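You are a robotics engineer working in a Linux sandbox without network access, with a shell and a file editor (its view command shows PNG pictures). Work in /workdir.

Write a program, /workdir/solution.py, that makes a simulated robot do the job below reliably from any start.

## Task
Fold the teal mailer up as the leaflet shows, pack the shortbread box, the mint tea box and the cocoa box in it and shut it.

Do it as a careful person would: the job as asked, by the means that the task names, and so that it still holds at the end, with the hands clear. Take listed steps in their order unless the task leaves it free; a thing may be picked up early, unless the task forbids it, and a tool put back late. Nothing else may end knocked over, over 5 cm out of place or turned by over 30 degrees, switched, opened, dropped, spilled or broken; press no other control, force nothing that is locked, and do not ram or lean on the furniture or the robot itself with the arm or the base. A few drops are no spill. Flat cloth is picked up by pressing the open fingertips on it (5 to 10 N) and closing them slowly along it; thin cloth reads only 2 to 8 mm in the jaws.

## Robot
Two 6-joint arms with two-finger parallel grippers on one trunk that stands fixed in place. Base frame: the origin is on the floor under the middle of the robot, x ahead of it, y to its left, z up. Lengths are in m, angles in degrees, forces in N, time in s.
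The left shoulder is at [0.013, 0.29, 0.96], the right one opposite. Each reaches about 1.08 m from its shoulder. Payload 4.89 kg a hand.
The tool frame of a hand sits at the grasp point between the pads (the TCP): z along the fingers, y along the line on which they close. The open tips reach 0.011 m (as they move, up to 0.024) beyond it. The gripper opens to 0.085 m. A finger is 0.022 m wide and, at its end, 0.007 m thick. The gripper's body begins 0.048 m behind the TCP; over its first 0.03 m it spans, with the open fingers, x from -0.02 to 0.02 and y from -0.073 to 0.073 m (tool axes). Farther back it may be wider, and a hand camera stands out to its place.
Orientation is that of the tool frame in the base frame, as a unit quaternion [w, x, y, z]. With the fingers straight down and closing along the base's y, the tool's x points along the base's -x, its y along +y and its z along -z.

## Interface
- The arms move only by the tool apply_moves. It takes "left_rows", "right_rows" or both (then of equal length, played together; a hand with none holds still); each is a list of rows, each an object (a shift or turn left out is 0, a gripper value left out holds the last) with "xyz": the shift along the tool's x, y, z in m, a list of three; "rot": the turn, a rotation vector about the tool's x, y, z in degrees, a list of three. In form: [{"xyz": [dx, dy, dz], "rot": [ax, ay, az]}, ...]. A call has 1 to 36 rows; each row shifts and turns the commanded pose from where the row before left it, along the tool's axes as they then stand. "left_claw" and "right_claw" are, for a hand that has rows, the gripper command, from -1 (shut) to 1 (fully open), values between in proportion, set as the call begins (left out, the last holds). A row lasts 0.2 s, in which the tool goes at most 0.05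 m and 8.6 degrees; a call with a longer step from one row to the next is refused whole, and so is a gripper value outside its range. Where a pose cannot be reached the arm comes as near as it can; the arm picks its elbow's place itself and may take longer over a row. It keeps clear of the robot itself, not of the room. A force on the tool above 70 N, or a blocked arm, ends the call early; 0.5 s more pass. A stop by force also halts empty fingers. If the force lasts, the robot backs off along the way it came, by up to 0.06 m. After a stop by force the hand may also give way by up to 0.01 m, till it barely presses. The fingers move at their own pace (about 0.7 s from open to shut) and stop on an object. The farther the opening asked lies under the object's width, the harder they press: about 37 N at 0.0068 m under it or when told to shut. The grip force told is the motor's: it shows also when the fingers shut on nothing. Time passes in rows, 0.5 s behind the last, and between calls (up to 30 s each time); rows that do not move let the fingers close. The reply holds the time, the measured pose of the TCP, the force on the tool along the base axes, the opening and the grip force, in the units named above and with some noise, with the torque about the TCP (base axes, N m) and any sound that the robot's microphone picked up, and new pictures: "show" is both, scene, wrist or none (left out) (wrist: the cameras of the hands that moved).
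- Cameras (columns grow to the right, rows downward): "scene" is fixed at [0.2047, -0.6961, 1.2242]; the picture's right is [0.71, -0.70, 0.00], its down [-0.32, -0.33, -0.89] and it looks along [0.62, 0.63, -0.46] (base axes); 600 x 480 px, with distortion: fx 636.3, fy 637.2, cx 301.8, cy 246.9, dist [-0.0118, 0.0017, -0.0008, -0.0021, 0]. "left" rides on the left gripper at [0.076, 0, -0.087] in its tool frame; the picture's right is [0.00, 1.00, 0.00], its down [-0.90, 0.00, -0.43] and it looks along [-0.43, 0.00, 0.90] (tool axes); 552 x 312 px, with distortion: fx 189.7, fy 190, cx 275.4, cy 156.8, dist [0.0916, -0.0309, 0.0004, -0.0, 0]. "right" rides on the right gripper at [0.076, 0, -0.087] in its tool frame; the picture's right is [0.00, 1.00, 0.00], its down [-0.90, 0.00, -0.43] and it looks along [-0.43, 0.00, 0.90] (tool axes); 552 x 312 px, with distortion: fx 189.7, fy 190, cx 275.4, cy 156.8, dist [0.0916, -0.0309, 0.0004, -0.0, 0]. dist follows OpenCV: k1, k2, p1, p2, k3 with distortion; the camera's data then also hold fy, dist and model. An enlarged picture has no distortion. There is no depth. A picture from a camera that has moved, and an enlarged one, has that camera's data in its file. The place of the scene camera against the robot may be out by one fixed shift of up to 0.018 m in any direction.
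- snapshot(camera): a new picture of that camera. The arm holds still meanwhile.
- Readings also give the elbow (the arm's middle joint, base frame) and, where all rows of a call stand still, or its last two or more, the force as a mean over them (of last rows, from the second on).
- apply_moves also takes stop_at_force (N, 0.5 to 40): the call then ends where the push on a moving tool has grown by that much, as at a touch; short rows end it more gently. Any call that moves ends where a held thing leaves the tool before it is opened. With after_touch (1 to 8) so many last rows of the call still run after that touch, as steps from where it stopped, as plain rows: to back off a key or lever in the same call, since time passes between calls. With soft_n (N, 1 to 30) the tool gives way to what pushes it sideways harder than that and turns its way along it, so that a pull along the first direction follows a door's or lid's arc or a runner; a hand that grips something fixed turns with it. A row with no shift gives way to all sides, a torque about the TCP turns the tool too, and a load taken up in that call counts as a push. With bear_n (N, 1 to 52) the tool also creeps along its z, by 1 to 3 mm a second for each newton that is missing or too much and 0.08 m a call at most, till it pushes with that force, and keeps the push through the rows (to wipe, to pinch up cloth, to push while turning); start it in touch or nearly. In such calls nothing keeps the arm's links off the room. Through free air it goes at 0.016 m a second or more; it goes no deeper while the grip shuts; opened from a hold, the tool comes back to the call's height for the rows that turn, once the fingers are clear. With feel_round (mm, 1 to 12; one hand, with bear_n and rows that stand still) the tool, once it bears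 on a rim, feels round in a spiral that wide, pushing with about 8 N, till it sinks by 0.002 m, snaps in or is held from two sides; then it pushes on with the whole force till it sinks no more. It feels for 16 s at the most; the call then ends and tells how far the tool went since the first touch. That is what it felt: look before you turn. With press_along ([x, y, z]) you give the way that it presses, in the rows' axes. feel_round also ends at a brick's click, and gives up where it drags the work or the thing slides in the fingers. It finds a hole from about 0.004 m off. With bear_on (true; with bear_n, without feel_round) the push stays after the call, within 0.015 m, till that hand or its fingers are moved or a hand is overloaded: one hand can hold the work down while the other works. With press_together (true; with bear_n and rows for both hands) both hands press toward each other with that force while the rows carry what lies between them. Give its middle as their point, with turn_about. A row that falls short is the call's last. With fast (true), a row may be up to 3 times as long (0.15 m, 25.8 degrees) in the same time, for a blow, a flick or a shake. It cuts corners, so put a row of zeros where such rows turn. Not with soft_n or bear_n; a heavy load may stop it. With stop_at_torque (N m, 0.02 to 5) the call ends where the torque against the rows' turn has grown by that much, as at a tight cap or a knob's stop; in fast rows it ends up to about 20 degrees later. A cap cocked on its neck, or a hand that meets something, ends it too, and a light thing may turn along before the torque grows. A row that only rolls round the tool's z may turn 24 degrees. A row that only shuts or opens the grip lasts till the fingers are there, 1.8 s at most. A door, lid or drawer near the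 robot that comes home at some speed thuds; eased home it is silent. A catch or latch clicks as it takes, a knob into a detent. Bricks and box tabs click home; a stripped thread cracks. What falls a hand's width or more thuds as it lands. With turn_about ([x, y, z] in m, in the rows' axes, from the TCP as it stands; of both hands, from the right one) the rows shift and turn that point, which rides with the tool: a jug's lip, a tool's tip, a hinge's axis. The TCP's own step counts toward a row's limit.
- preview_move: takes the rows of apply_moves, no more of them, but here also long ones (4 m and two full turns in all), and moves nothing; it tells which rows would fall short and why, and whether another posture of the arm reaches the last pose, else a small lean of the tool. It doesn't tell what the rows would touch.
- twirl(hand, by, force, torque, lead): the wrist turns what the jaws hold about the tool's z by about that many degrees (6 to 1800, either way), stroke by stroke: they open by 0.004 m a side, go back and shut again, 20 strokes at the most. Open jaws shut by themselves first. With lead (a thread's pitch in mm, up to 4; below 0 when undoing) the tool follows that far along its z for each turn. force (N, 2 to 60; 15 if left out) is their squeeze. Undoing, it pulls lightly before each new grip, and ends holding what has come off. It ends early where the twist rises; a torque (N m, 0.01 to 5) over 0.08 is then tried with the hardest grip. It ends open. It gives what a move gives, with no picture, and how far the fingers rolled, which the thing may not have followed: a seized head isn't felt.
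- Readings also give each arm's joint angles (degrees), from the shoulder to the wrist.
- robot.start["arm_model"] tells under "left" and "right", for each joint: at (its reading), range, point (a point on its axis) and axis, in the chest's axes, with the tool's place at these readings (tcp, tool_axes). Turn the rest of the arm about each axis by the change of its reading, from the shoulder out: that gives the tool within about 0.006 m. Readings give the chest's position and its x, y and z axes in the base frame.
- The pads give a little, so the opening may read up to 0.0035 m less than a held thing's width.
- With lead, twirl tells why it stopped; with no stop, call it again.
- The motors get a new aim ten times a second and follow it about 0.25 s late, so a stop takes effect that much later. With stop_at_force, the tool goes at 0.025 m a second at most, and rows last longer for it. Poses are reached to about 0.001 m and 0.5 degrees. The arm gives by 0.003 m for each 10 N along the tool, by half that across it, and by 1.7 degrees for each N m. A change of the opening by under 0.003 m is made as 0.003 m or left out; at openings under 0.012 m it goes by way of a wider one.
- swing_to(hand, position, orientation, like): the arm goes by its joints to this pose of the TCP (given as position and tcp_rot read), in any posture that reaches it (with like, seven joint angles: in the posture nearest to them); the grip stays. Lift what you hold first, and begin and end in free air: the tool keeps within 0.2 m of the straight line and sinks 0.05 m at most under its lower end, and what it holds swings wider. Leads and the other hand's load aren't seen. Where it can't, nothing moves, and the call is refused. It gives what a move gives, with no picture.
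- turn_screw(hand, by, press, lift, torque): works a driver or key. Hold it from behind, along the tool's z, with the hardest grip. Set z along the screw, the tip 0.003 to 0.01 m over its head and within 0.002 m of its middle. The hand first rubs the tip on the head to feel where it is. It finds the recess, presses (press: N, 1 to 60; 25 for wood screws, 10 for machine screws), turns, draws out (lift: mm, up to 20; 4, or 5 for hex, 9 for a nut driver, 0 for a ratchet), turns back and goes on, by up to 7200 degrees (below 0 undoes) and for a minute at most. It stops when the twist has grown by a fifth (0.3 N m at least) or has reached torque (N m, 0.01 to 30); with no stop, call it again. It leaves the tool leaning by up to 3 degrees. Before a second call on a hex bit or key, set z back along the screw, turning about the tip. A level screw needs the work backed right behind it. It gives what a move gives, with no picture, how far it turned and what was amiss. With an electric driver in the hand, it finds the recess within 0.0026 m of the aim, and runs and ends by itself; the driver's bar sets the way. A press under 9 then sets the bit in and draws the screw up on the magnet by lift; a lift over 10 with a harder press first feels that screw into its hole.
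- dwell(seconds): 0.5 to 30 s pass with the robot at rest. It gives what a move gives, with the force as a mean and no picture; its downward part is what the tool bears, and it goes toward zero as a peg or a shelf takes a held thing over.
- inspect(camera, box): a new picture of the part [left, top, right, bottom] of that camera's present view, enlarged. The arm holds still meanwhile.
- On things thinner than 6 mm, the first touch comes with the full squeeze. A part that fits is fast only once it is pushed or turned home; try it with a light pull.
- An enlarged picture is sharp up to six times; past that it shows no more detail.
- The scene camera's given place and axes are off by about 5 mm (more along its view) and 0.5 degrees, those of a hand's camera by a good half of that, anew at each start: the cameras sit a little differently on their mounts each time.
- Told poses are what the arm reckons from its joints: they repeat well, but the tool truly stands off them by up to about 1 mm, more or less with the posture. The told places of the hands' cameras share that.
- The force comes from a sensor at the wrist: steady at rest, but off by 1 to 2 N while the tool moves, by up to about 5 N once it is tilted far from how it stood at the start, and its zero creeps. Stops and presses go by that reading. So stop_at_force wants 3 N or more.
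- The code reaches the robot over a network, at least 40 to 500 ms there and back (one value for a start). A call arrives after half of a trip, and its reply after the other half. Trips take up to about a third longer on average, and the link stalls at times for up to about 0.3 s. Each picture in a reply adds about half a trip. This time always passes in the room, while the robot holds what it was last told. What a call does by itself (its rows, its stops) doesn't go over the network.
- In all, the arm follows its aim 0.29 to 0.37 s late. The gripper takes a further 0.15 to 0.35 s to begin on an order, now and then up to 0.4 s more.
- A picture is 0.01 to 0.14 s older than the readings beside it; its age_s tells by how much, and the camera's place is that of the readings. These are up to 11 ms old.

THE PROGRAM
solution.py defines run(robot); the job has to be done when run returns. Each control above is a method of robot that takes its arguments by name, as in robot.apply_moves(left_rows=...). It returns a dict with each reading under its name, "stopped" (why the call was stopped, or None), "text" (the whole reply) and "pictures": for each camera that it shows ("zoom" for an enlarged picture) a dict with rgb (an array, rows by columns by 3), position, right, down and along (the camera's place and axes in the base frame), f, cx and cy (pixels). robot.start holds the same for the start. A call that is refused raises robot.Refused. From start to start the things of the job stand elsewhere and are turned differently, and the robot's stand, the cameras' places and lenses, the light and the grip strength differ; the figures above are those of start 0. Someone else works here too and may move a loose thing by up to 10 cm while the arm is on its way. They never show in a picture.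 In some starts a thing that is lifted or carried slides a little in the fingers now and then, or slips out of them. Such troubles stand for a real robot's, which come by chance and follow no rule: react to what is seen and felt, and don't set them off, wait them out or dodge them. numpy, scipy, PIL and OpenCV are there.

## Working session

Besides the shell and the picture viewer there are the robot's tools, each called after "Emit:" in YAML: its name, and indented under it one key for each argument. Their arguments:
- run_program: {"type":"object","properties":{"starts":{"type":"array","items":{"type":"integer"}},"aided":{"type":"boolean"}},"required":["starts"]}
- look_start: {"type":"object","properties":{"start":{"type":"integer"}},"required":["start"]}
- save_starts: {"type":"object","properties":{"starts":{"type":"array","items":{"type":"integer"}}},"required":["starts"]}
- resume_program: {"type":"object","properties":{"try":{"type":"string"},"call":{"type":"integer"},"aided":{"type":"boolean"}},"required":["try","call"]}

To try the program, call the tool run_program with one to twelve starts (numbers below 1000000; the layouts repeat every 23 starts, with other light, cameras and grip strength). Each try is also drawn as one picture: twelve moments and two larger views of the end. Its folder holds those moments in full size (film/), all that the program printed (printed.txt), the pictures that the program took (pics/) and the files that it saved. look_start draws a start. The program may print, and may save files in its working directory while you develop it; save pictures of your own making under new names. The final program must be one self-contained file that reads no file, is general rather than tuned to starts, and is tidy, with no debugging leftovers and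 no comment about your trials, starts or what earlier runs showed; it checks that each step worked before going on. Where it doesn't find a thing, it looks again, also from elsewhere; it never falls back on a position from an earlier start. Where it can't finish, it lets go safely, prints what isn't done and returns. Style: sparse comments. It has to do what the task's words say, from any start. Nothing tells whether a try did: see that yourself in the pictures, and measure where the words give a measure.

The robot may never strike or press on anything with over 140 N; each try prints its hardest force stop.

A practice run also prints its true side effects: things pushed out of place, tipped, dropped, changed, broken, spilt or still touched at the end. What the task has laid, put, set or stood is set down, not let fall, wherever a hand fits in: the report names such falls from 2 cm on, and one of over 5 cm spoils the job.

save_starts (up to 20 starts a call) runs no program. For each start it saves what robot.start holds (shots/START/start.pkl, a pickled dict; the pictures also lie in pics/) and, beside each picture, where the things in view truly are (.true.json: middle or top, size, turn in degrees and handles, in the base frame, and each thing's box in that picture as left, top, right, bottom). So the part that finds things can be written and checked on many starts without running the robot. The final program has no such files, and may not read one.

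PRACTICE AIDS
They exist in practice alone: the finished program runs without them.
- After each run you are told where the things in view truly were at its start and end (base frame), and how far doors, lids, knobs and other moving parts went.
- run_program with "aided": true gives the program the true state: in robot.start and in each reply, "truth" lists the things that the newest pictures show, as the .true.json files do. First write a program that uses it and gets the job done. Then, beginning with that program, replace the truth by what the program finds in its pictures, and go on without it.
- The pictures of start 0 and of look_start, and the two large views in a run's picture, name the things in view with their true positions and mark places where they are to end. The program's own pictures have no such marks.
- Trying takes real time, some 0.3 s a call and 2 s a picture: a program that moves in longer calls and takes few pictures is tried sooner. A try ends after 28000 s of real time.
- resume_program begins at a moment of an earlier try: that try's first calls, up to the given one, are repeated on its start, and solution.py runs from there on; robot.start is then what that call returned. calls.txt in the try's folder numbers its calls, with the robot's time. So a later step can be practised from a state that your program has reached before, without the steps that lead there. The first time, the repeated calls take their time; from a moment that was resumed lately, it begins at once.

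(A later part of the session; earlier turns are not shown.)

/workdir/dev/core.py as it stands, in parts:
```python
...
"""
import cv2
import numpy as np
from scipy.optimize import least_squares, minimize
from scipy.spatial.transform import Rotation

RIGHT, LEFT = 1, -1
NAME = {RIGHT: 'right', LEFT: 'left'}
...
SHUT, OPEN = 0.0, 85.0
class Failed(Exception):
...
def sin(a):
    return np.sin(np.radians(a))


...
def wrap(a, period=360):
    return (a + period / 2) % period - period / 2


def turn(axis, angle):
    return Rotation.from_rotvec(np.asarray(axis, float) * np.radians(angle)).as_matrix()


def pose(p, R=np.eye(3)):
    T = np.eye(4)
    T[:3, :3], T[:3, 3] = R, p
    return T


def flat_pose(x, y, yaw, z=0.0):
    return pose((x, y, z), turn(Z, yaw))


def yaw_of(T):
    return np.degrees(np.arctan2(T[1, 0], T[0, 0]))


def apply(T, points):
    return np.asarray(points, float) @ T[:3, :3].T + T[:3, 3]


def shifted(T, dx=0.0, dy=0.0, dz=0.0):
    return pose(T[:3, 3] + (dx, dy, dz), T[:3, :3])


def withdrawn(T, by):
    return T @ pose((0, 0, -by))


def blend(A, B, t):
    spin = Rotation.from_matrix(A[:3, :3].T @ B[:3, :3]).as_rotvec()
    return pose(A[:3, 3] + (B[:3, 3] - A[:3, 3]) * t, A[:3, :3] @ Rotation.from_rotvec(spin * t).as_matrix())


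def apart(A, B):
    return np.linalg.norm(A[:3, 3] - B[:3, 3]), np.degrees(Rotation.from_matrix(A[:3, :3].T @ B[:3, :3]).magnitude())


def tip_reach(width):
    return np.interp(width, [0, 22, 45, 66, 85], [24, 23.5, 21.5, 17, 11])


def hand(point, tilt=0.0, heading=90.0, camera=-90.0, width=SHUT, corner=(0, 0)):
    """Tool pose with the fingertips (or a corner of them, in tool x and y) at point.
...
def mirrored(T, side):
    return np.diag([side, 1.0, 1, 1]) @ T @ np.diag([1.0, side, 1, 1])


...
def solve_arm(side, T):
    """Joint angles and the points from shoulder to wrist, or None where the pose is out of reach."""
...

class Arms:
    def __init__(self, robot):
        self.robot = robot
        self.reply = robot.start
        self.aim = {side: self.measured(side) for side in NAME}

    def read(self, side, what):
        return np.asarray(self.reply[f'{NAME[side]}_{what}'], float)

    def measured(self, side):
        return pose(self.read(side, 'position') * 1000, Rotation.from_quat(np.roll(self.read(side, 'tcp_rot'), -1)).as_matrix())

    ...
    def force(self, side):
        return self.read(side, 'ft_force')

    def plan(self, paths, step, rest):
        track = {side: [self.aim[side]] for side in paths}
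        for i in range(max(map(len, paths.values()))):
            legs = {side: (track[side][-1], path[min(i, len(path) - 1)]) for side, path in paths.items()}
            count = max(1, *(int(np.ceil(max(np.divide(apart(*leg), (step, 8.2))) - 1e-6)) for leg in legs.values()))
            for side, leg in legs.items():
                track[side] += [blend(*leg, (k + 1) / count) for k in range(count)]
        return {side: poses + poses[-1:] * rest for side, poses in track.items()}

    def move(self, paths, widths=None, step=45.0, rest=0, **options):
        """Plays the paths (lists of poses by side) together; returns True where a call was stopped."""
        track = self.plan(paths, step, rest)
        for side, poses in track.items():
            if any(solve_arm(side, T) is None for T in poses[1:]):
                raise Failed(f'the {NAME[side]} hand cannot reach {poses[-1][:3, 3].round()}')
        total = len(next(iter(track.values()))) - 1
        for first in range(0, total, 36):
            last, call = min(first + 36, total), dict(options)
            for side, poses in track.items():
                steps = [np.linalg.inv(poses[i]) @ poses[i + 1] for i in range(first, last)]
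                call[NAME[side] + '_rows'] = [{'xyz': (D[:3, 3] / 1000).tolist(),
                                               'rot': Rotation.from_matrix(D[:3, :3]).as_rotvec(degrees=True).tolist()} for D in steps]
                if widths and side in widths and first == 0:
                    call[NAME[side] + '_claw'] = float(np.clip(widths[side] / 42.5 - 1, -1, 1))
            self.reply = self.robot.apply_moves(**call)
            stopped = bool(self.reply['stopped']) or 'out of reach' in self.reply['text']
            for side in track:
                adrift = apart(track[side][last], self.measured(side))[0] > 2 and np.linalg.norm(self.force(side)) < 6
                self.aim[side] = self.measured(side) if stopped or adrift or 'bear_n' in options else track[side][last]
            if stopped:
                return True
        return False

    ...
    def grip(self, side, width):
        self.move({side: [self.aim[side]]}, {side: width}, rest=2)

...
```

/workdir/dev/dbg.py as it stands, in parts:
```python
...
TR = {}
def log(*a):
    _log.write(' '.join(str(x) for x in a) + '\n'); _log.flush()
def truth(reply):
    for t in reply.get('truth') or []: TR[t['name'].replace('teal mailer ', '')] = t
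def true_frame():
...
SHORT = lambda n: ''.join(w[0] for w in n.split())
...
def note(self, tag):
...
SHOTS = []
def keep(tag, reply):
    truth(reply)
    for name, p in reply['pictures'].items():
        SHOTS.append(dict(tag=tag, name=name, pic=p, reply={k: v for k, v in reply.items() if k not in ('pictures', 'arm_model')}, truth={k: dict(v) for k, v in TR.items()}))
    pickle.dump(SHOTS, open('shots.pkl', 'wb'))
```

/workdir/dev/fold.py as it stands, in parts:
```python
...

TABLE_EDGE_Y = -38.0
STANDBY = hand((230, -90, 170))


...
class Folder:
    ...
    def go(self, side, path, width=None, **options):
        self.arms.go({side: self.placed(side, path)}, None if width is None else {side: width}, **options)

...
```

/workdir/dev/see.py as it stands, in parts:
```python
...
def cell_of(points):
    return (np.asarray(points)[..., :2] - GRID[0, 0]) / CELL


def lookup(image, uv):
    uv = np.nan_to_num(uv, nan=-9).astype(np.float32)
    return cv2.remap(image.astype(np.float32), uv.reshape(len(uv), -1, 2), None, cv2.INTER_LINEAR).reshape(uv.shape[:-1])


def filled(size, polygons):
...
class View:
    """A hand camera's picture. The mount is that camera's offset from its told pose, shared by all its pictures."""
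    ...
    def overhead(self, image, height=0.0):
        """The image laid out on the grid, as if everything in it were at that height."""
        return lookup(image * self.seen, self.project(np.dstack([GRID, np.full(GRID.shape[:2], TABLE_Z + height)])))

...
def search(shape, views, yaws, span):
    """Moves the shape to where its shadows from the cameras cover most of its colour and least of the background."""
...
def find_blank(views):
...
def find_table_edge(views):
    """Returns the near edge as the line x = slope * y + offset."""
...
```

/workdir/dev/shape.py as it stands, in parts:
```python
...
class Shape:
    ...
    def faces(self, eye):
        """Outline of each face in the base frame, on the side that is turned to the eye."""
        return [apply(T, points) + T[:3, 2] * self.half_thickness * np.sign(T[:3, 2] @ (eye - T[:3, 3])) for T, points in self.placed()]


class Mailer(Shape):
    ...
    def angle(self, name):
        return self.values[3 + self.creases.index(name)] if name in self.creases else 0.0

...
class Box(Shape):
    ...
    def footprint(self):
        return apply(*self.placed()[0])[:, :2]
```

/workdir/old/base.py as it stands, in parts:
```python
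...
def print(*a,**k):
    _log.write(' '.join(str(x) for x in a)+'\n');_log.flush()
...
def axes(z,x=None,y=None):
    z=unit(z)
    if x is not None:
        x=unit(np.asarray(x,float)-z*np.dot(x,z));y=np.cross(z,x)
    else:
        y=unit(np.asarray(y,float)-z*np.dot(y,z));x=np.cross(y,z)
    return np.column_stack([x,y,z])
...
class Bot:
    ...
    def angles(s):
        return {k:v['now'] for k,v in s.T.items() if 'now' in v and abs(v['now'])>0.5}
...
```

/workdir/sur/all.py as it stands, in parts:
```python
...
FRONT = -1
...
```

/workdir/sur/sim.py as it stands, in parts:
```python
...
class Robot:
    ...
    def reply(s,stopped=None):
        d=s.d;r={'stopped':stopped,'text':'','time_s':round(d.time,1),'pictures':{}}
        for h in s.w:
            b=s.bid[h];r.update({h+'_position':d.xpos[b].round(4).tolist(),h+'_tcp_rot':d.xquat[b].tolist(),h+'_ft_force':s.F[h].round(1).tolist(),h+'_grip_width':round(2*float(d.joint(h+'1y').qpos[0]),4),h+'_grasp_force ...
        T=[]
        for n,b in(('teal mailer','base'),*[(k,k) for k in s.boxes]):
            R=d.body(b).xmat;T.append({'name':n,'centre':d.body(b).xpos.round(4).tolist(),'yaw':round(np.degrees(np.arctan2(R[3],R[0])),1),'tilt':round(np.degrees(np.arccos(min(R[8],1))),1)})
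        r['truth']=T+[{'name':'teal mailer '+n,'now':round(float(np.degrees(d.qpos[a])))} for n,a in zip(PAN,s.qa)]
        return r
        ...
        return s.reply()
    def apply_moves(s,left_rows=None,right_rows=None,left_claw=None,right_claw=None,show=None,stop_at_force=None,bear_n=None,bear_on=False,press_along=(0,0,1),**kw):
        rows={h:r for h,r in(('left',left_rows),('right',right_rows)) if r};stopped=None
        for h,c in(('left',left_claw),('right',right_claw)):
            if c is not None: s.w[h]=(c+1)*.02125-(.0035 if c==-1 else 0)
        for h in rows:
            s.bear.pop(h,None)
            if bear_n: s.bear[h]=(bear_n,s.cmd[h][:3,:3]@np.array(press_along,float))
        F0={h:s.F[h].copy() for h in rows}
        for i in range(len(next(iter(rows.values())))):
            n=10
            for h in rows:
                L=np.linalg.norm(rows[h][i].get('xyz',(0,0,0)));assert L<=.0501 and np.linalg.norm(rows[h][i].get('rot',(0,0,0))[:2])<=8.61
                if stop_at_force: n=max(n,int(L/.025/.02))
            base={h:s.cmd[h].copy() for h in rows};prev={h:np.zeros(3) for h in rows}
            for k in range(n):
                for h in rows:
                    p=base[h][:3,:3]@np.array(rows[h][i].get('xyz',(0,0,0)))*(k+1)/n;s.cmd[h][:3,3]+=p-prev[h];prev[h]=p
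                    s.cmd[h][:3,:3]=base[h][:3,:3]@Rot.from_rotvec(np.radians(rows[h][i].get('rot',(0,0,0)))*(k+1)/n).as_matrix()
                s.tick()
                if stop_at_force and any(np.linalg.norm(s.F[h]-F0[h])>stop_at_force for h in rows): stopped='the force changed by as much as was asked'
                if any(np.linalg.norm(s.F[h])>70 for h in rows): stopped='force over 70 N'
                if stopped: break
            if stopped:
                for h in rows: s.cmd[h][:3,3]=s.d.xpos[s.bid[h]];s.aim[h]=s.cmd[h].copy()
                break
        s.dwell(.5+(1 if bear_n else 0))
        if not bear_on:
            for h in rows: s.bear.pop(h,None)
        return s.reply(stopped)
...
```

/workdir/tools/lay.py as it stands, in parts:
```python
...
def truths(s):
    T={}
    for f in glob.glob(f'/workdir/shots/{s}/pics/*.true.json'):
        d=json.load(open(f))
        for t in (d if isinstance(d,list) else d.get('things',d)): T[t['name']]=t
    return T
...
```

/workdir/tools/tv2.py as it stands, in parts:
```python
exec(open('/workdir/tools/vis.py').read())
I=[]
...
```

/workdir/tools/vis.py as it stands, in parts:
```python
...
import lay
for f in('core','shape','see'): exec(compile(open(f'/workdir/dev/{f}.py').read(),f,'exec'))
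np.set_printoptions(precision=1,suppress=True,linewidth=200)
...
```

View /workdir/v/m.png

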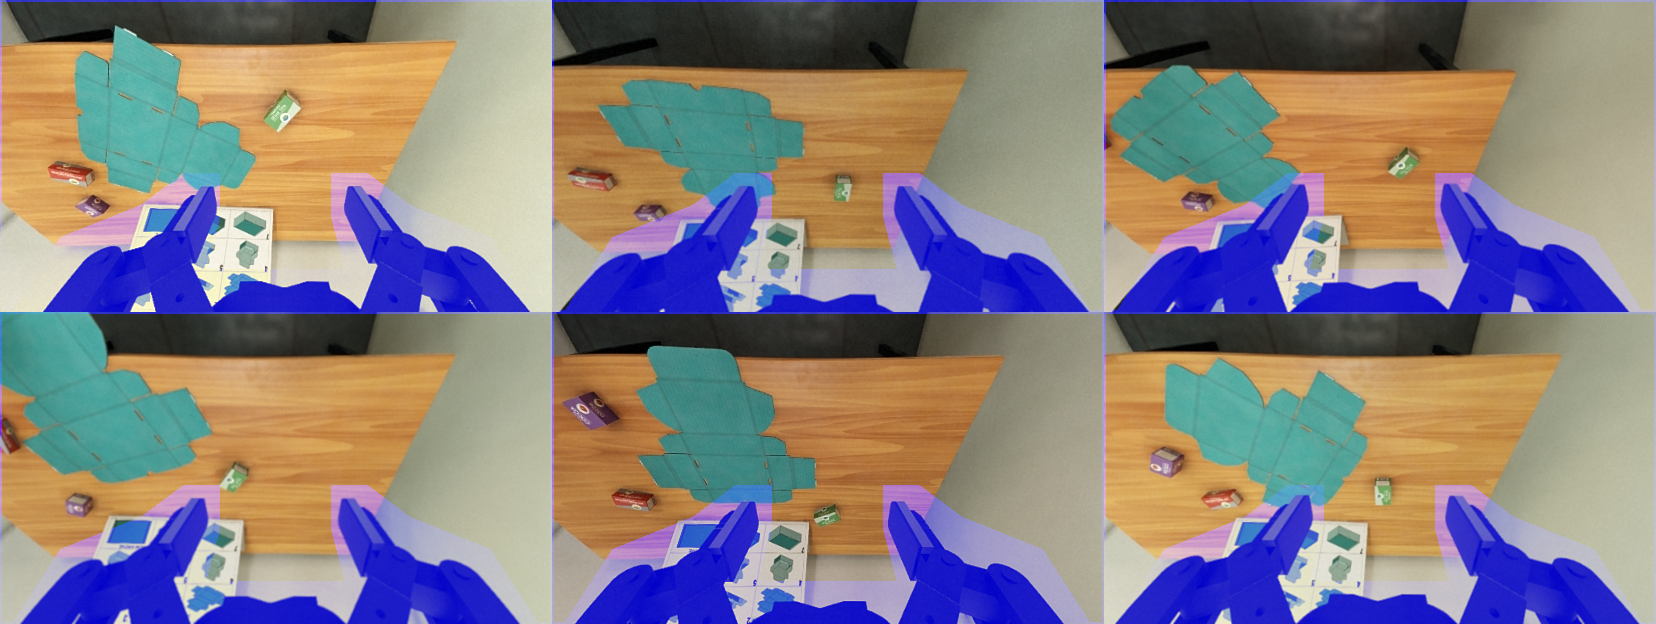

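```bash
cd /workdir; python3 - <<'E'
s=open('dev/core.py').read()
s=s.replace('''class Arms:
''','''def reaches(side, poses):
    return all(solve_arm(side, T) is not None for T in poses)


def arm_gap(right, left):
    """Least distance between the middle lines of the two arms, from the elbows to the fingertips."""
    chains = [np.vstack([solve_arm(side, T)[1], T[:3, 3]]) for side, T in ((RIGHT, right), (LEFT, left))]
    return cdist(*(np.linspace(chain[:-1], chain[1:], 10).reshape(-1, 3) for chain in chains)).min()


def between(A, B, step=45.0):
    count = max(1, int(np.ceil(max(np.divide(apart(A, B), (step, 8.2))))))
    return [blend(A, B, (k + 1) / count) for k in range(count)]


class Arms:
''').replace("from scipy.optimize import least_squares, minimize\n","from scipy.optimize import least_squares\nfrom scipy.spatial.distance import cdist\n")
s=s.replace("if any(solve_arm(side, T) is None for T in poses[1:]):","if not reaches(side, poses[1:]):")
s=s.replace('''    def plan(self''','''    def holds(self, side):
        return self.read(side, 'grasp_force') > 6

    def plan(self''')
open('dev/core.py','w').write(s)
E
cat > dev/eyes.py <<'E'


MIDDLE_Y = -40.0
TABLE_EDGE_Y = -34.0
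HAND_CAMERA = np.array([76.0, 0, -87])


def gaze(eye, target):
    """Tool pose with the hand camera at eye and the target in clear view above the fingers."""
    dx, dy, dz = np.subtract(target, eye)
    heading = np.degrees(np.arctan2(dy, dx))
    R = hand(eye, np.degrees(np.arctan2(np.hypot(dx, dy), -dz)) - 17, heading, heading + 180)[:3, :3]
    return pose(eye - R @ HAND_CAMERA, R)


STANDBY = hand((230, -90, 170))
WATCH = [gaze((210, -170, 300), (0, 30, 40)), gaze((260, -90, 400), (0, 40, 40))]


class Eyes:
    """Keeps track of the mailer, the boxes and the free table."""

    def __init__(self, arms):
        self.arms = arms
        self.mounts = {side: np.zeros(6) for side in NAME}
        self.mailer, self.boxes = None, {}

    def look(self, paths):
        self.arms.go(paths, dict.fromkeys(paths, OPEN), rest=2)
        return [View(self.arms.robot.snapshot(camera=NAME[side])['pictures'][NAME[side]], self.mounts[side]) for side in paths]

    def overview(self, sides, attempt=0):
        out = 240 + 45 * attempt
        return [view for x, z in ((610, 320), (780, 280))
                for view in self.look({side: [hand((x, MIDDLE_Y - side * out, TABLE_Z + z), 12, 0, camera=180)] for side in sides})]

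    def survey(self):
        """Finds the blank and the table's edge. The blank's known outline also calibrates the two cameras."""
        for attempt in range(3):
            views = self.overview(NAME, attempt)
            self.mailer = find_blank(views)
            if self.mailer is None:
                continue
            x, y, _ = np.clip(apply(self.mailer.frame, (0, 50, 0)), (730, -160, 0), (770, 60, 0))
            views += self.look({side: [hand((x, y - side * 170, TABLE_Z + 210), camera=-90 * side)] for side in NAME})
            fit(self.mailer, views)
            quality, edge = fit(self.mailer, views, list(self.mounts.values())), find_table_edge(views)
            self.note('survey', quality, edge)
            if quality > 0.85 and edge is not None:
                break
        else:
            raise Failed('the flat mailer or the edge of the table was not found')
        yaw = -90 - np.degrees(np.arctan(edge[0]))
        self.station = flat_pose(np.polyval(edge, MIDDLE_Y), MIDDLE_Y, yaw, TABLE_Z) @ pose((0, -TABLE_EDGE_Y, 0))
        self.map_room(views)
        for name in BOXES:
            self.find(name, views)

    def map_room(self, views):
        """Distance from each grid cell to the leaflet, the table's far and side edges or anything not seen."""
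        wood = np.max([view.overhead(view.mask['wood']) for view in views], 0) > 0.7
        blank = filled(wood.shape, [cell_of(face)[:, ::-1] for face in self.mailer.faces(Z)]) > 0
        near = GRID[..., 0] < self.station[0, 3]
        blocked = cv2.morphologyEx((~wood & ~blank & ~near).astype(np.uint8), cv2.MORPH_OPEN, np.ones((15, 15), np.uint8))
        self.room_map = cv2.distanceTransform(1 - blocked, cv2.DIST_L2, 5) * CELL

    def room(self, points):
        return lookup(self.room_map, cell_of(np.atleast_2d(points))[:, ::-1])

    def find(self, name, views=()):
        box = find_box(name, views) if views else None
        for attempt in range(3):
            if box is None:
                box = find_box(name, self.overview(NAME, attempt))
        if box is None:
            raise Failed(f'the {name} box was not found')
        self.boxes[name] = box
        self.note(name)
        return box

    def locate(self):
        """Measures the mailer's place and crease angles."""
        expected = self.mailer.values.copy()
        for T in WATCH:
            views = self.look({side: [self.station @ mirrored(T, side)] for side in NAME})
            for span, turned in ((0, 0), (140, 32)):
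                self.mailer.values = expected.copy()
                if span:
                    search(self.mailer, views, np.arange(-turned, turned + 1, 4), span)
                quality = fit(self.mailer, views, reaches=(12, 7, 4, 2.5, 2))
                self.note('locate', quality)
                if quality > 0.7:
                    return views
        raise Failed('the mailer was not found where and how it should be')
E
cat > dev/port.py <<'E'


# ---------------------------------------------------------------- carrying

SQUEEZE = 2.5
PIVOT = np.array([0.0, 50, 0])
WORK_AREA = np.mgrid[-325:326:25, -50:326:25, 0:1].reshape(3, -1).T
NOOKS = {'front': (145, -60.3, FRONT), 'back': (145, 60.3, BACK), 'flap': (77.5, 232.2, BACK)}


def gripper_points(width):
    tip, half = tip_reach(width), width / 2
    corners = [(11, half + y, tip - z) for y in (0, 13) for z in (0, 12, 24, 36)] + [(14, half + 31, tip - 41), (15, 74, -70), (53, 20, -83)]
    return np.array([(a * x, b * y, z) for x, y, z in corners for a in (-1, 1) for b in (-1, 1)] + [(97, y, z) for y in (-14, 14) for z in (-83, -115)])


def side_of(box):
    return RIGHT if box.values[1] < MIDDLE_Y else LEFT


class Porter:
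    def __init__(self, arms, eyes):
        self.arms, self.eyes = arms, eyes

    def clearance(self, T, width, name):
        """How far the gripper stays from the table, the other boxes and the leaflet, which leans back."""
        points = apply(T, gripper_points(width))
        height = points[:, 2] - TABLE_Z
        gaps = [height + 8, self.eyes.room(points) + 0.3 * height - 10]
        for other in self.eyes.boxes.values():
            if other.colour != name:
                outside = np.abs(apply(np.linalg.inv(other.frame), points) - Z * other.size / 2) - other.size / 2
                gaps.append(outside.max(1))
        return np.min(gaps)

    def grasps(self, box, axes=(1, 0), tilts=(0, 12, 24, 36, -12, -24, -36, -48), depth=24.0):
        """Reachable, clear grips as (pose in the box's frame, width), best first. The jaws close along one of the axes."""
        found = []
        for axis in axes:
            width = box.size[axis]
            for camera in (90 * (1 - axis), 90 * (1 - axis) + 180):
                for tilt in tilts:
                    G = hand((0, 0, box.size[2] - depth + 11 * abs(sin(tilt))), tilt, camera + 180, camera, width)
                    G[:2, 3] = 0
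                    T, side = box.frame @ G, side_of(box)
                    path = [shifted(T, dx=12), shifted(T, dz=45), *between(self.eyes.station @ mirrored(STANDBY, side), withdrawn(T, 85))]
                    clear = min(self.clearance(withdrawn(T, by), min(width + 22, OPEN), box.colour) for by in (0, 25, 85))
                    if clear > 2 and reaches(side, path):
                        found.append((abs(tilt) + 25 * (width > 50) + 40 * (width > 76) + T[0, 0] * 10 - 4 * min(clear, 12), G, width))
        return [grasp[1:] for grasp in sorted(found, key=lambda grasp: grasp[0])]

    def pick(self, name, **choice):
        """Looks at the box from just above, then grips it gently. Returns the hand, its pose in the box's frame and the width."""
        for _ in range(6):
            box = self.eyes.boxes[name]
            side, options = side_of(box), self.grasps(box, **choice)
            if not options:
                return None
            G, width = options[0]
            hover = withdrawn(box.frame @ G, 85)
            seen = find_box(name, self.eyes.look({side: self.way(side, hover)}), box.values[:2])
            if seen is None:
                self.eyes.find(name)
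                continue
            seen.values[2] = box.values[2] + wrap(seen.values[2] - box.values[2], 180)
            self.eyes.boxes[name] = seen
            self.eyes.note(name)
            if max(apart(seen.frame, box.frame)) > 8 or (seen.size != box.size).any():
                continue
            T = seen.frame @ G
            self.arms.go({side: [withdrawn(T, 45)]}, {side: min(width + 22, OPEN)}, rest=1)
            if not self.arms.move({side: [T]}, stop_at_force=8):
                self.arms.grip(side, width - SQUEEZE)
                self.eyes.note('gripped', self.arms.width(side), self.arms.read(side, 'grasp_force'))
                if self.arms.holds(side):
                    return side, G, width
            self.release(side, width + 22)
        raise Failed(f'the {name} box could not be gripped')

    def way(self, side, T):
        """The straight way to a pose, or by way of the standby pose where the wrist cannot turn that way round."""
        return [T] if reaches(side, between(self.arms.aim[side], T)) else [self.eyes.station @ mirrored(STANDBY, side), T]

    def set_down(self, side, T):
        """Lowers the held box until it stands. Returns how much too high that was."""
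        self.arms.move({side: [shifted(T, dz=-4)]}, step=2, stop_at_force=4)
        self.eyes.note('set down', self.arms.aim[side][2, 3] - T[2, 3], self.arms.width(side), self.arms.read(side, 'grasp_force'))
        return self.arms.aim[side][2, 3] - T[2, 3]

    def release(self, side, width, by=70):
        self.arms.grip(side, min(width, OPEN))
        self.arms.go({side: [withdrawn(self.arms.aim[side], by)]})

    def free_spots(self, box, busy):
        """The box moved to each place that is out of the way and within easy reach, nearest first."""
        side, others = side_of(box), [other.values[:2] for other in self.eyes.boxes.values() if other is not box]
        spots = apply(self.eyes.station, np.mgrid[380:541:20, 40:281:20, 0:1].reshape(3, -1).T * (side, 1, 1))[:, :2]
        spare = np.min([cdist(spots, busy).min(1) - 70, cdist(spots, others).min(1) - 125, self.eyes.room(spots) - 65], 0)
        cost = 0.3 * np.linalg.norm(spots - box.values[:2], axis=1) - 3 * np.minimum(spare, 10)
        return [Box(box.colour, box.size, *spots[i], box.values[2] + yaw) for i in np.argsort(cost) if spare[i] > -15 for yaw in (0, 45, -45)]

    def put_aside(self, name, busy):
        for _ in range(5):
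            box = self.eyes.boxes[name]
            if cdist(box.footprint(), busy).min() > 20 and self.grasps(box, **PACKING_GRIP[name]):
                return
            held = self.pick(name)
            if held is None:
                raise Failed(f'the {name} box is out of reach')
            side, G, width = held
            box, start = self.eyes.boxes[name], self.arms.aim[side]
            for spot in self.free_spots(box, busy):
                T = spot.frame @ G
                if reaches(side, between(shifted(start, dz=45), shifted(T, dz=45))) and self.clearance(T, width + 22, name) > 8 \
                        and self.grasps(spot, **PACKING_GRIP[name]):
                    break
            else:
                self.release(side, width + 22)
                raise Failed(f'there is no room to put the {name} box aside')
            others = [other.values[:2] for other in self.eyes.boxes.values() if other is not box]
            lift = 18 if cdist(np.linspace(box.values[:2], spot.values[:2], 30), others).min() > 105 else 44
            if not self.arms.move({side: [shifted(start, dz=lift), shifted(T, dz=lift), shifted(T, dz=14)]}, step=20):
                self.set_down(side, T)
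                spot.values[:2] = (self.arms.aim[side] @ np.linalg.inv(G))[:2, 3]
                self.eyes.boxes[name] = spot
                self.release(side, width + 22, 85)
            else:
                self.release(side, OPEN, 60)
                self.eyes.find(name)
        raise Failed(f'the {name} box could not be put aside')

    # ------------------------------------------------------------ the flat blank

    def route(self):
        """Poses of the blank: clear of the leaflet first, then round, then out to the table's edge."""
        start, goal = (T @ pose(PIVOT) for T in (self.eyes.mailer.frame, self.eyes.station))
        stops = [start, goal]
        if apart(start, goal)[1] > 8:
            stops[1:1] = [pose(shifted(goal, dx=25)[:3, 3], T[:3, :3]) for T in stops]
        poses = [start]
        for A, B in zip(stops, stops[1:]):
            count = int(max(np.divide(apart(A, B), (12, 3)))) + 1
            poses += [blend(A, B, (k + 1) / count) for k in range(count)]
        return [T @ pose(-PIVOT) for T in poses]

    def clear_way(self):
        busy = np.vstack([apply(T, BLANK[::5] * 1.04) for T in self.route()] + [apply(self.eyes.station, WORK_AREA)])[:, :2]
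        for name in sorted(BOXES, key=lambda name: self.eyes.boxes[name].values[0]):
            self.put_aside(name, busy)

    def cages(self, route):
        """Pairs of fingers in opposite nooks of the blank, each with the number of poses of the route that it can follow."""
        def finger(side, nook, half):
            x, y, end = NOOKS[nook]
            camera = 90 * round((-135 * side - yaw_of(route[0]) - np.clip(turned / 2, -50, 50)) / 90)
            size = (7, 11) if camera % 180 else (11, 7)
            return lambda gap, z: hand((half * (x + gap + size[0]), y + end * (gap + size[1]), z), camera=camera)

        turned = wrap(yaw_of(route[-1]) - yaw_of(route[0]))
        for half, far, side in product(NAME, ('back', 'flap'), NAME):
            fingers = {side: finger(side, 'front', half), -side: finger(-side, far, -half)}
            count = 0
            for T in route:
                right, left = (T @ fingers[side](12, 0) for side in (RIGHT, LEFT))
                if not (reaches(RIGHT, [right, shifted(right, dz=80)]) and reaches(LEFT, [left, shifted(left, dz=80)]) and arm_gap(right, left) > 150
                        and left[1, 3] - right[1, 3] > 170 and self.eyes.room([right[:3, 3], left[:3, 3]]).min() > 25):
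                    break
                count += 1
            yield count + 0.5 * (far == 'back') + 0.25 * (half * turned > 0), fingers

    def slide_blank(self):
        """Two shut grippers cage the blank by its edges and slide it, square, over the table's edge."""
        for _ in range(8):
            off = np.linalg.inv(self.eyes.station) @ self.eyes.mailer.frame
            if abs(off[0, 3]) < 12 and abs(off[1, 3]) + 3 * abs(yaw_of(off)) < 5:
                return
            self.clear_way()
            route = self.route()
            count, fingers = max(self.cages(route), key=lambda cage: cage[0])
            if count < 2:
                raise Failed('the flat mailer cannot be reached with both hands')
            route = route[:int(count)]
            self.eyes.note('cage', count, len(self.route()))
            self.arms.go({side: self.way(side, route[0] @ f(9, 80))[-2:] for side, f in fingers.items()}, dict.fromkeys(NAME, SHUT))
            self.arms.go({side: [route[0] @ f(9, 15)] for side, f in fingers.items()})
            self.arms.move({side: [route[0] @ f(9, -1.5)] for side, f in fingers.items()}, step=3, rest=1, stop_at_force=12)
            felt = {side: self.arms.measured(side)[2, 3] - tip_reach(SHUT) - TABLE_Z for side in NAME}
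            self.eyes.note('felt', felt, self.arms.force(RIGHT), self.arms.force(LEFT))
            if max(felt.values()) < 1.7:
                self.arms.move({side: [T @ f(1.3, max(felt[side], -0.5) + 0.8) for T in route] for side, f in fingers.items()}, stop_at_force=15)
                self.eyes.note('slid', self.arms.force(RIGHT), self.arms.force(LEFT), self.arms.reply['stopped'])
                T = self.arms.aim[RIGHT] @ np.linalg.inv(fingers[RIGHT](1.3, 0))
                self.eyes.mailer.values[:3] = *T[:2, 3], yaw_of(T)
            self.arms.go({side: [self.eyes.mailer.frame @ f(5, z) for z in (4, 80)] for side, f in fingers.items()})
            self.eyes.locate()
        raise Failed("the flat mailer could not be brought to the table's edge")


PACKING_GRIP = {'shortbread': dict(axes=[1], tilts=[0], depth=12), 'mint tea': dict(axes=[1], tilts=[0], depth=17), 'cocoa': dict(axes=[0], tilts=[0], depth=15)}
E
sed -i 's/^import cv2$/from itertools import product\n\nimport cv2/' dev/core.py
python3 - <<'E'
s=open('/workdir/dev/fold.py').read()
s=s.replace("""TABLE_EDGE_Y = -38.0
STANDBY = hand((230, -90, 170))
""","");open('/workdir/dev/fold.py','w').write(s)
s=open('/workdir/dev/dbg.py').read()
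s+='''
def f1(x): return str(np.round(x, 2).tolist() if isinstance(x, (np.ndarray, float, np.floating)) else {k: round(float(v), 2) for k, v in x.items()} if isinstance(x, dict) else x)
LONG = {'front': 'front wall', 'back': 'back wall', 'lid': 'lid', 'flap': 'tuck flap', 'ear': 'ear', 'wing': 'lid wing', 'outer': 'outer wall', 'top': 'wall top', 'inner': 'inner wall'}
def long_name(c): return LONG[c] if isinstance(c, str) else ' '.join([NAME[c[1]]] + [{-1: 'front', 1: 'back'}[e] for e in c[2:]] + [LONG[c[0]]])
def eyes_note(self, tag, *more):
    out = []
    if tag in BOXES:
        b = self.boxes[tag]; t = TR.get(tag + ' box'); out = [b.values, 'h', b.size[2], 'q', getattr(b, 'quality', None)]
        if t: out += ['err', np.r_[b.values[:2] - np.array(t['centre'][:2]) * 1e3, wrap(b.values[2] - t['yaw'], 180)].round(1)]
    if tag in ('survey', 'locate'):
        m = self.mailer; t = TR.get('teal mailer'); out = [m.values[:3].round(1)]
        if t: out += ['err', np.r_[m.values[:2] - np.array(t['centre'][:2]) * 1e3, wrap(m.values[2] - t['yaw'])].round(1)]
        out += [f"{SHORT(long_name(c))}={m.angle(c):.0f}" + (f"/{TR[long_name(c)]['now']:.0f}{'?' * ('old' in TR[long_name(c)])}" if long_name(c) in TR else '') for c in m.creases]
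    log(f"{self.arms.reply['time_s']:6.1f} {tag:11s}", *map(f1, out), *map(f1, more))
Eyes.note = eyes_note
def eyes_look(self, paths):
    self.arms.go(paths, dict.fromkeys(paths, OPEN), rest=2); views = []
    for t in TR.values(): t['old'] = 1
    for side in paths:
        r = self.arms.robot.snapshot(camera=NAME[side]); truth(r); views.append(View(r['pictures'][NAME[side]], self.mounts[side]))
        SHOTS.append(dict(name=NAME[side], pic=r['pictures'][NAME[side]], t=r['time_s'], mount=self.mounts[side], truth={k: dict(v) for k, v in TR.items()},
            mailer=self.mailer and (self.mailer.values.copy(), list(self.mailer.creases))))
    pickle.dump(SHOTS, open('shots.pkl', 'wb'))
    return views
Eyes.look = eyes_look
'''
open('/workdir/dev/dbg.py','w').write(s)
E
cat > tools/plan.py <<'E'
"""dry run of staging plans on saved layouts with a kinematic stub"""
import sys,os;sys.path[:0]=['/workdir/tools'];import lay,time
os.chdir('/tmp')
for f in 'core shape see eyes port'.split(): exec(compile(open(f'/workdir/dev/{f}.py').read(),f,'exec'))
np.set_printoptions(precision=0,suppress=True,linewidth=200)
class Stub:
    def __init__(s): s.T={1:hand((550,-300,1000),camera=180),-1:hand((550,100,1000),camera=180)};s.start=s.reply();s.gap=999
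    def reply(s):
        r={'stopped':None,'text':'','time_s':0}
        for k,n in NAME.items(): r.update({n+'_position':s.T[k][:3,3]/1e3,n+'_tcp_rot':np.roll(Rotation.from_matrix(s.T[k][:3,:3]).as_quat(),1),n+'_ft_force':np.zeros(3),n+'_grip_width':0,n+'_grasp_force':20})
        return r
    def dwell(s,seconds): return s.reply()
    def apply_moves(s,**k):
        for i in range(len(k.get('left_rows') or k['right_rows'])):
            for h,n in NAME.items():
                if n+'_rows' in k: r=k[n+'_rows'][i];s.T[h]=s.T[h]@pose(np.array(r['xyz'])*1e3,turn(r['rot'],1))
            s.gap=min(s.gap,arm_gap(s.T[1],s.T[-1]))
        return s.reply()
def setup(st,edge):
    T=lay.truths(st);r=Stub();a=Arms(r);e=Eyes(a);m=T['teal mailer'];e.mailer=Mailer(m['centre'][0]*1e3,m['centre'][1]*1e3,m['yaw'])
    e.station=flat_pose(edge-TABLE_EDGE_Y,MIDDLE_Y,-90,TABLE_Z)
    for n,z in BOXES.items(): t=T[n+' box'];e.boxes[n]=Box(n,z,t['centre'][0]*1e3,t['centre'][1]*1e3,t['yaw'])
    x,y=GRID[...,0],GRID[...,1];bl=(x>1030)&(y>-290)&(y<200)|(y<-630)|(y>470)|(x>edge+700);e.room_map=cv2.distanceTransform((~bl).astype(np.uint8),cv2.DIST_L2,5)*CELL
    e.look=lambda paths:a.go(paths);e.locate=lambda:a.go({s:[e.station@mirrored(WATCH[0],s)] for s in NAME})
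    return r,a,e
if __name__=='__main__':
  for st in range(20):
    r,a,e=setup(st,620 if st in(3,8,10) else 570);L=[];e.note=lambda tag,*m:L.append((tag,m)) if tag in('cage',) else L.append(tag[0]) if tag in BOXES else None
    find_box=lambda n,v,near:Box(n,e.boxes[n].size,*e.boxes[n].values);t=time.time()
    try: Porter(a,e).slide_blank();res='ok'
    except Failed as x: res=str(x)
    print(st,res,L,*[b.values for b in e.boxes.values()],'gap %.0f t %.1f'%(r.gap,time.time()-t))
E
python3 tools/plan.py
```

```text
0 ok ['c', 'm', ('cage', (np.float64(25.75), 25))] [ 738. -439. -154.] [884. 380.  56.] [ 884. -460. -134.] gap 261 t 0.4
1 ok ['m', 's', 'c', ('cage', (np.float64(35.5), 35))] [ 864. -460.   68.] [684. 380. 140.] [ 724. -460.   23.] gap 261 t 0.7
2 ok ['c', 'm', ('cage', (np.float64(25.75), 25))] [ 813. -490.  -58.] [884. 380. 128.] [ 664. -460.    5.] gap 261 t 0.4
3 ok ['m', 'c', ('cage', (np.float64(12.75), 12))] [ 899. -443. -106.] [934. 380. 176.] [ 774. -500.   88.] gap 261 t 0.4
4 ok ['c', 'm', ('cage', (np.float64(43.25), 67)), ('cage', (np.float64(26.5), 26))] [ 666. -470.   80.] [884. 380. -88.] [ 864. -460.  103.] gap 253 t 0.6
5 ok ['c', 'm', 's', ('cage', (np.float64(45.5), 45))] [ 884. -560. -171.] [884. 380. 144.] [ 804. -460. -166.] gap 259 t 0.7
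6 ok ['c', 'm', 's', ('cage', (np.float64(22.75), 22))] [ 884. -520.  163.] [ 884.  380. -107.] [ 764. -460.  -32.] gap 261 t 0.6
7 ok ['m', 's', 'c', ('cage', (np.float64(14.75), 14))] [ 864. -460.   35.] [764. 380.  13.] [ 724. -460. -113.] gap 261 t 0.6
8 ok ['m', 'c', ('cage', (np.float64(31.75), 31))] [ 749. -477.  170.] [834. 380. -38.] [ 934. -520.   75.] gap 261 t 0.4
9 ok ['s', 'm', 'c', ('cage', (np.float64(49.25), 73)), ('cage', (np.float64(26.5), 26))] [ 704. -480.  161.] [844. 380. -36.] [ 884. -460.  152.] gap 253 t 0.8
10 ok ['c', 'm', ('cage', (np.float64(15.75), 15))] [ 964. -442.  -15.] [854. 380.  72.] [ 814. -460.   82.] gap 261 t 0.4
11 ok ['s', 'm', 'c', ('cage', (np.float64(32.5), 32))] [ 804. -460. -152.] [844. 380. -80.] [ 884. -560. -135.] gap 261 t 0.8
12 ok ['s', 'm', 'c', ('cage', (np.float64(43.5), 43))] [ 824. -460. -123.] [884. 380.  71.] [ 684. -460.  -66.] gap 259 t 0.7
13 the mint tea box is out of reach ['c', 's'] [ 884. -460.   73.] [1001.  193.  -64.] [ 664. -460. -165.] gap 383 t 0.5
14 ok ['s', 'm', ('cage', (np.float64(26.75), 26))] [ 724. -460.   42.] [ 884.  380. -144.] [ 860. -431.  -46.] gap 261 t 0.6
15 ok ['c', 'm', ('cage', (np.float64(17.75), 17))] [ 931. -444.  -47.] [884. 380. -79.] [ 784. -460.   23.] gap 261 t 0.5
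16 ok ['m', 'c', ('cage', (np.float64(32.25), 57)), ('cage', (np.float64(27.5), 27))] [ 782. -440.  122.] [884. 380. -88.] [ 884. -540.   21.] gap 255 t 0.6
17 ok ['c', 'm', 's', ('cage', (np.float64(30.25), 54)), ('cage', (np.float64(26.5), 26))] [ 664. -460.   99.] [884. 380.   1.] [ 804. -460.  -37.] gap 253 t 1.1
18 ok ['c', 'm', 's', ('cage', (np.float64(22.75), 22))] [ 684. -460.   83.] [884. 380. -76.] [ 824. -460.  100.] gap 261 t 0.8
19 ok ['s', 'm', 'c', ('cage', (np.float64(13.75), 13))] [ 724. -460.  -18.] [824. 380.  29.] [ 884. -460.  -90.] gap 261 t 0.7
```

```bash
cd /workdir; ls; wc -l dev/*.py tools/*.py sur/*.py; cat mk.sh last.sh
```

```text
dev
last.sh
mk.sh
old
pics
runs
shots
solution.py
start0
sur
tools
v
   209 dev/core.py
    74 dev/dbg.py
    94 dev/eyes.py
   158 dev/fold.py
   199 dev/port.py
   185 dev/see.py
   102 dev/shape.py
    85 dev/shut.py
    11 dev/t1.py
     8 dev/t2.py
    15 dev/t3.py
    20 tools/cam.py
    13 tools/geo.py
    13 tools/lay.py
    32 tools/plan.py
    17 tools/tv1.py
    12 tools/tv2.py
    14 tools/vis.py
   487 sur/all.py
    39 sur/kin.py
    10 sur/run.py
   189 sur/sim.py
    11 sur/view.py
  1997 total
#!/bin/bash
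cd /workdir; for f in "$@"; do cat dev/$f.py; done > solution.py; python3 -c "import ast;ast.parse(open('solution.py').read())"
#!/bin/bash
cd /workdir; d=$(ls -d runs/* | sort -V | tail -1); echo $d; date; grep -v '^  *[\^~]\|frozen\|robot_link\|runpy' $d/printed.txt | tail -${1:-8} | cut -c1-300; cat $(find $d -name log.txt) | cut -c1-420
```

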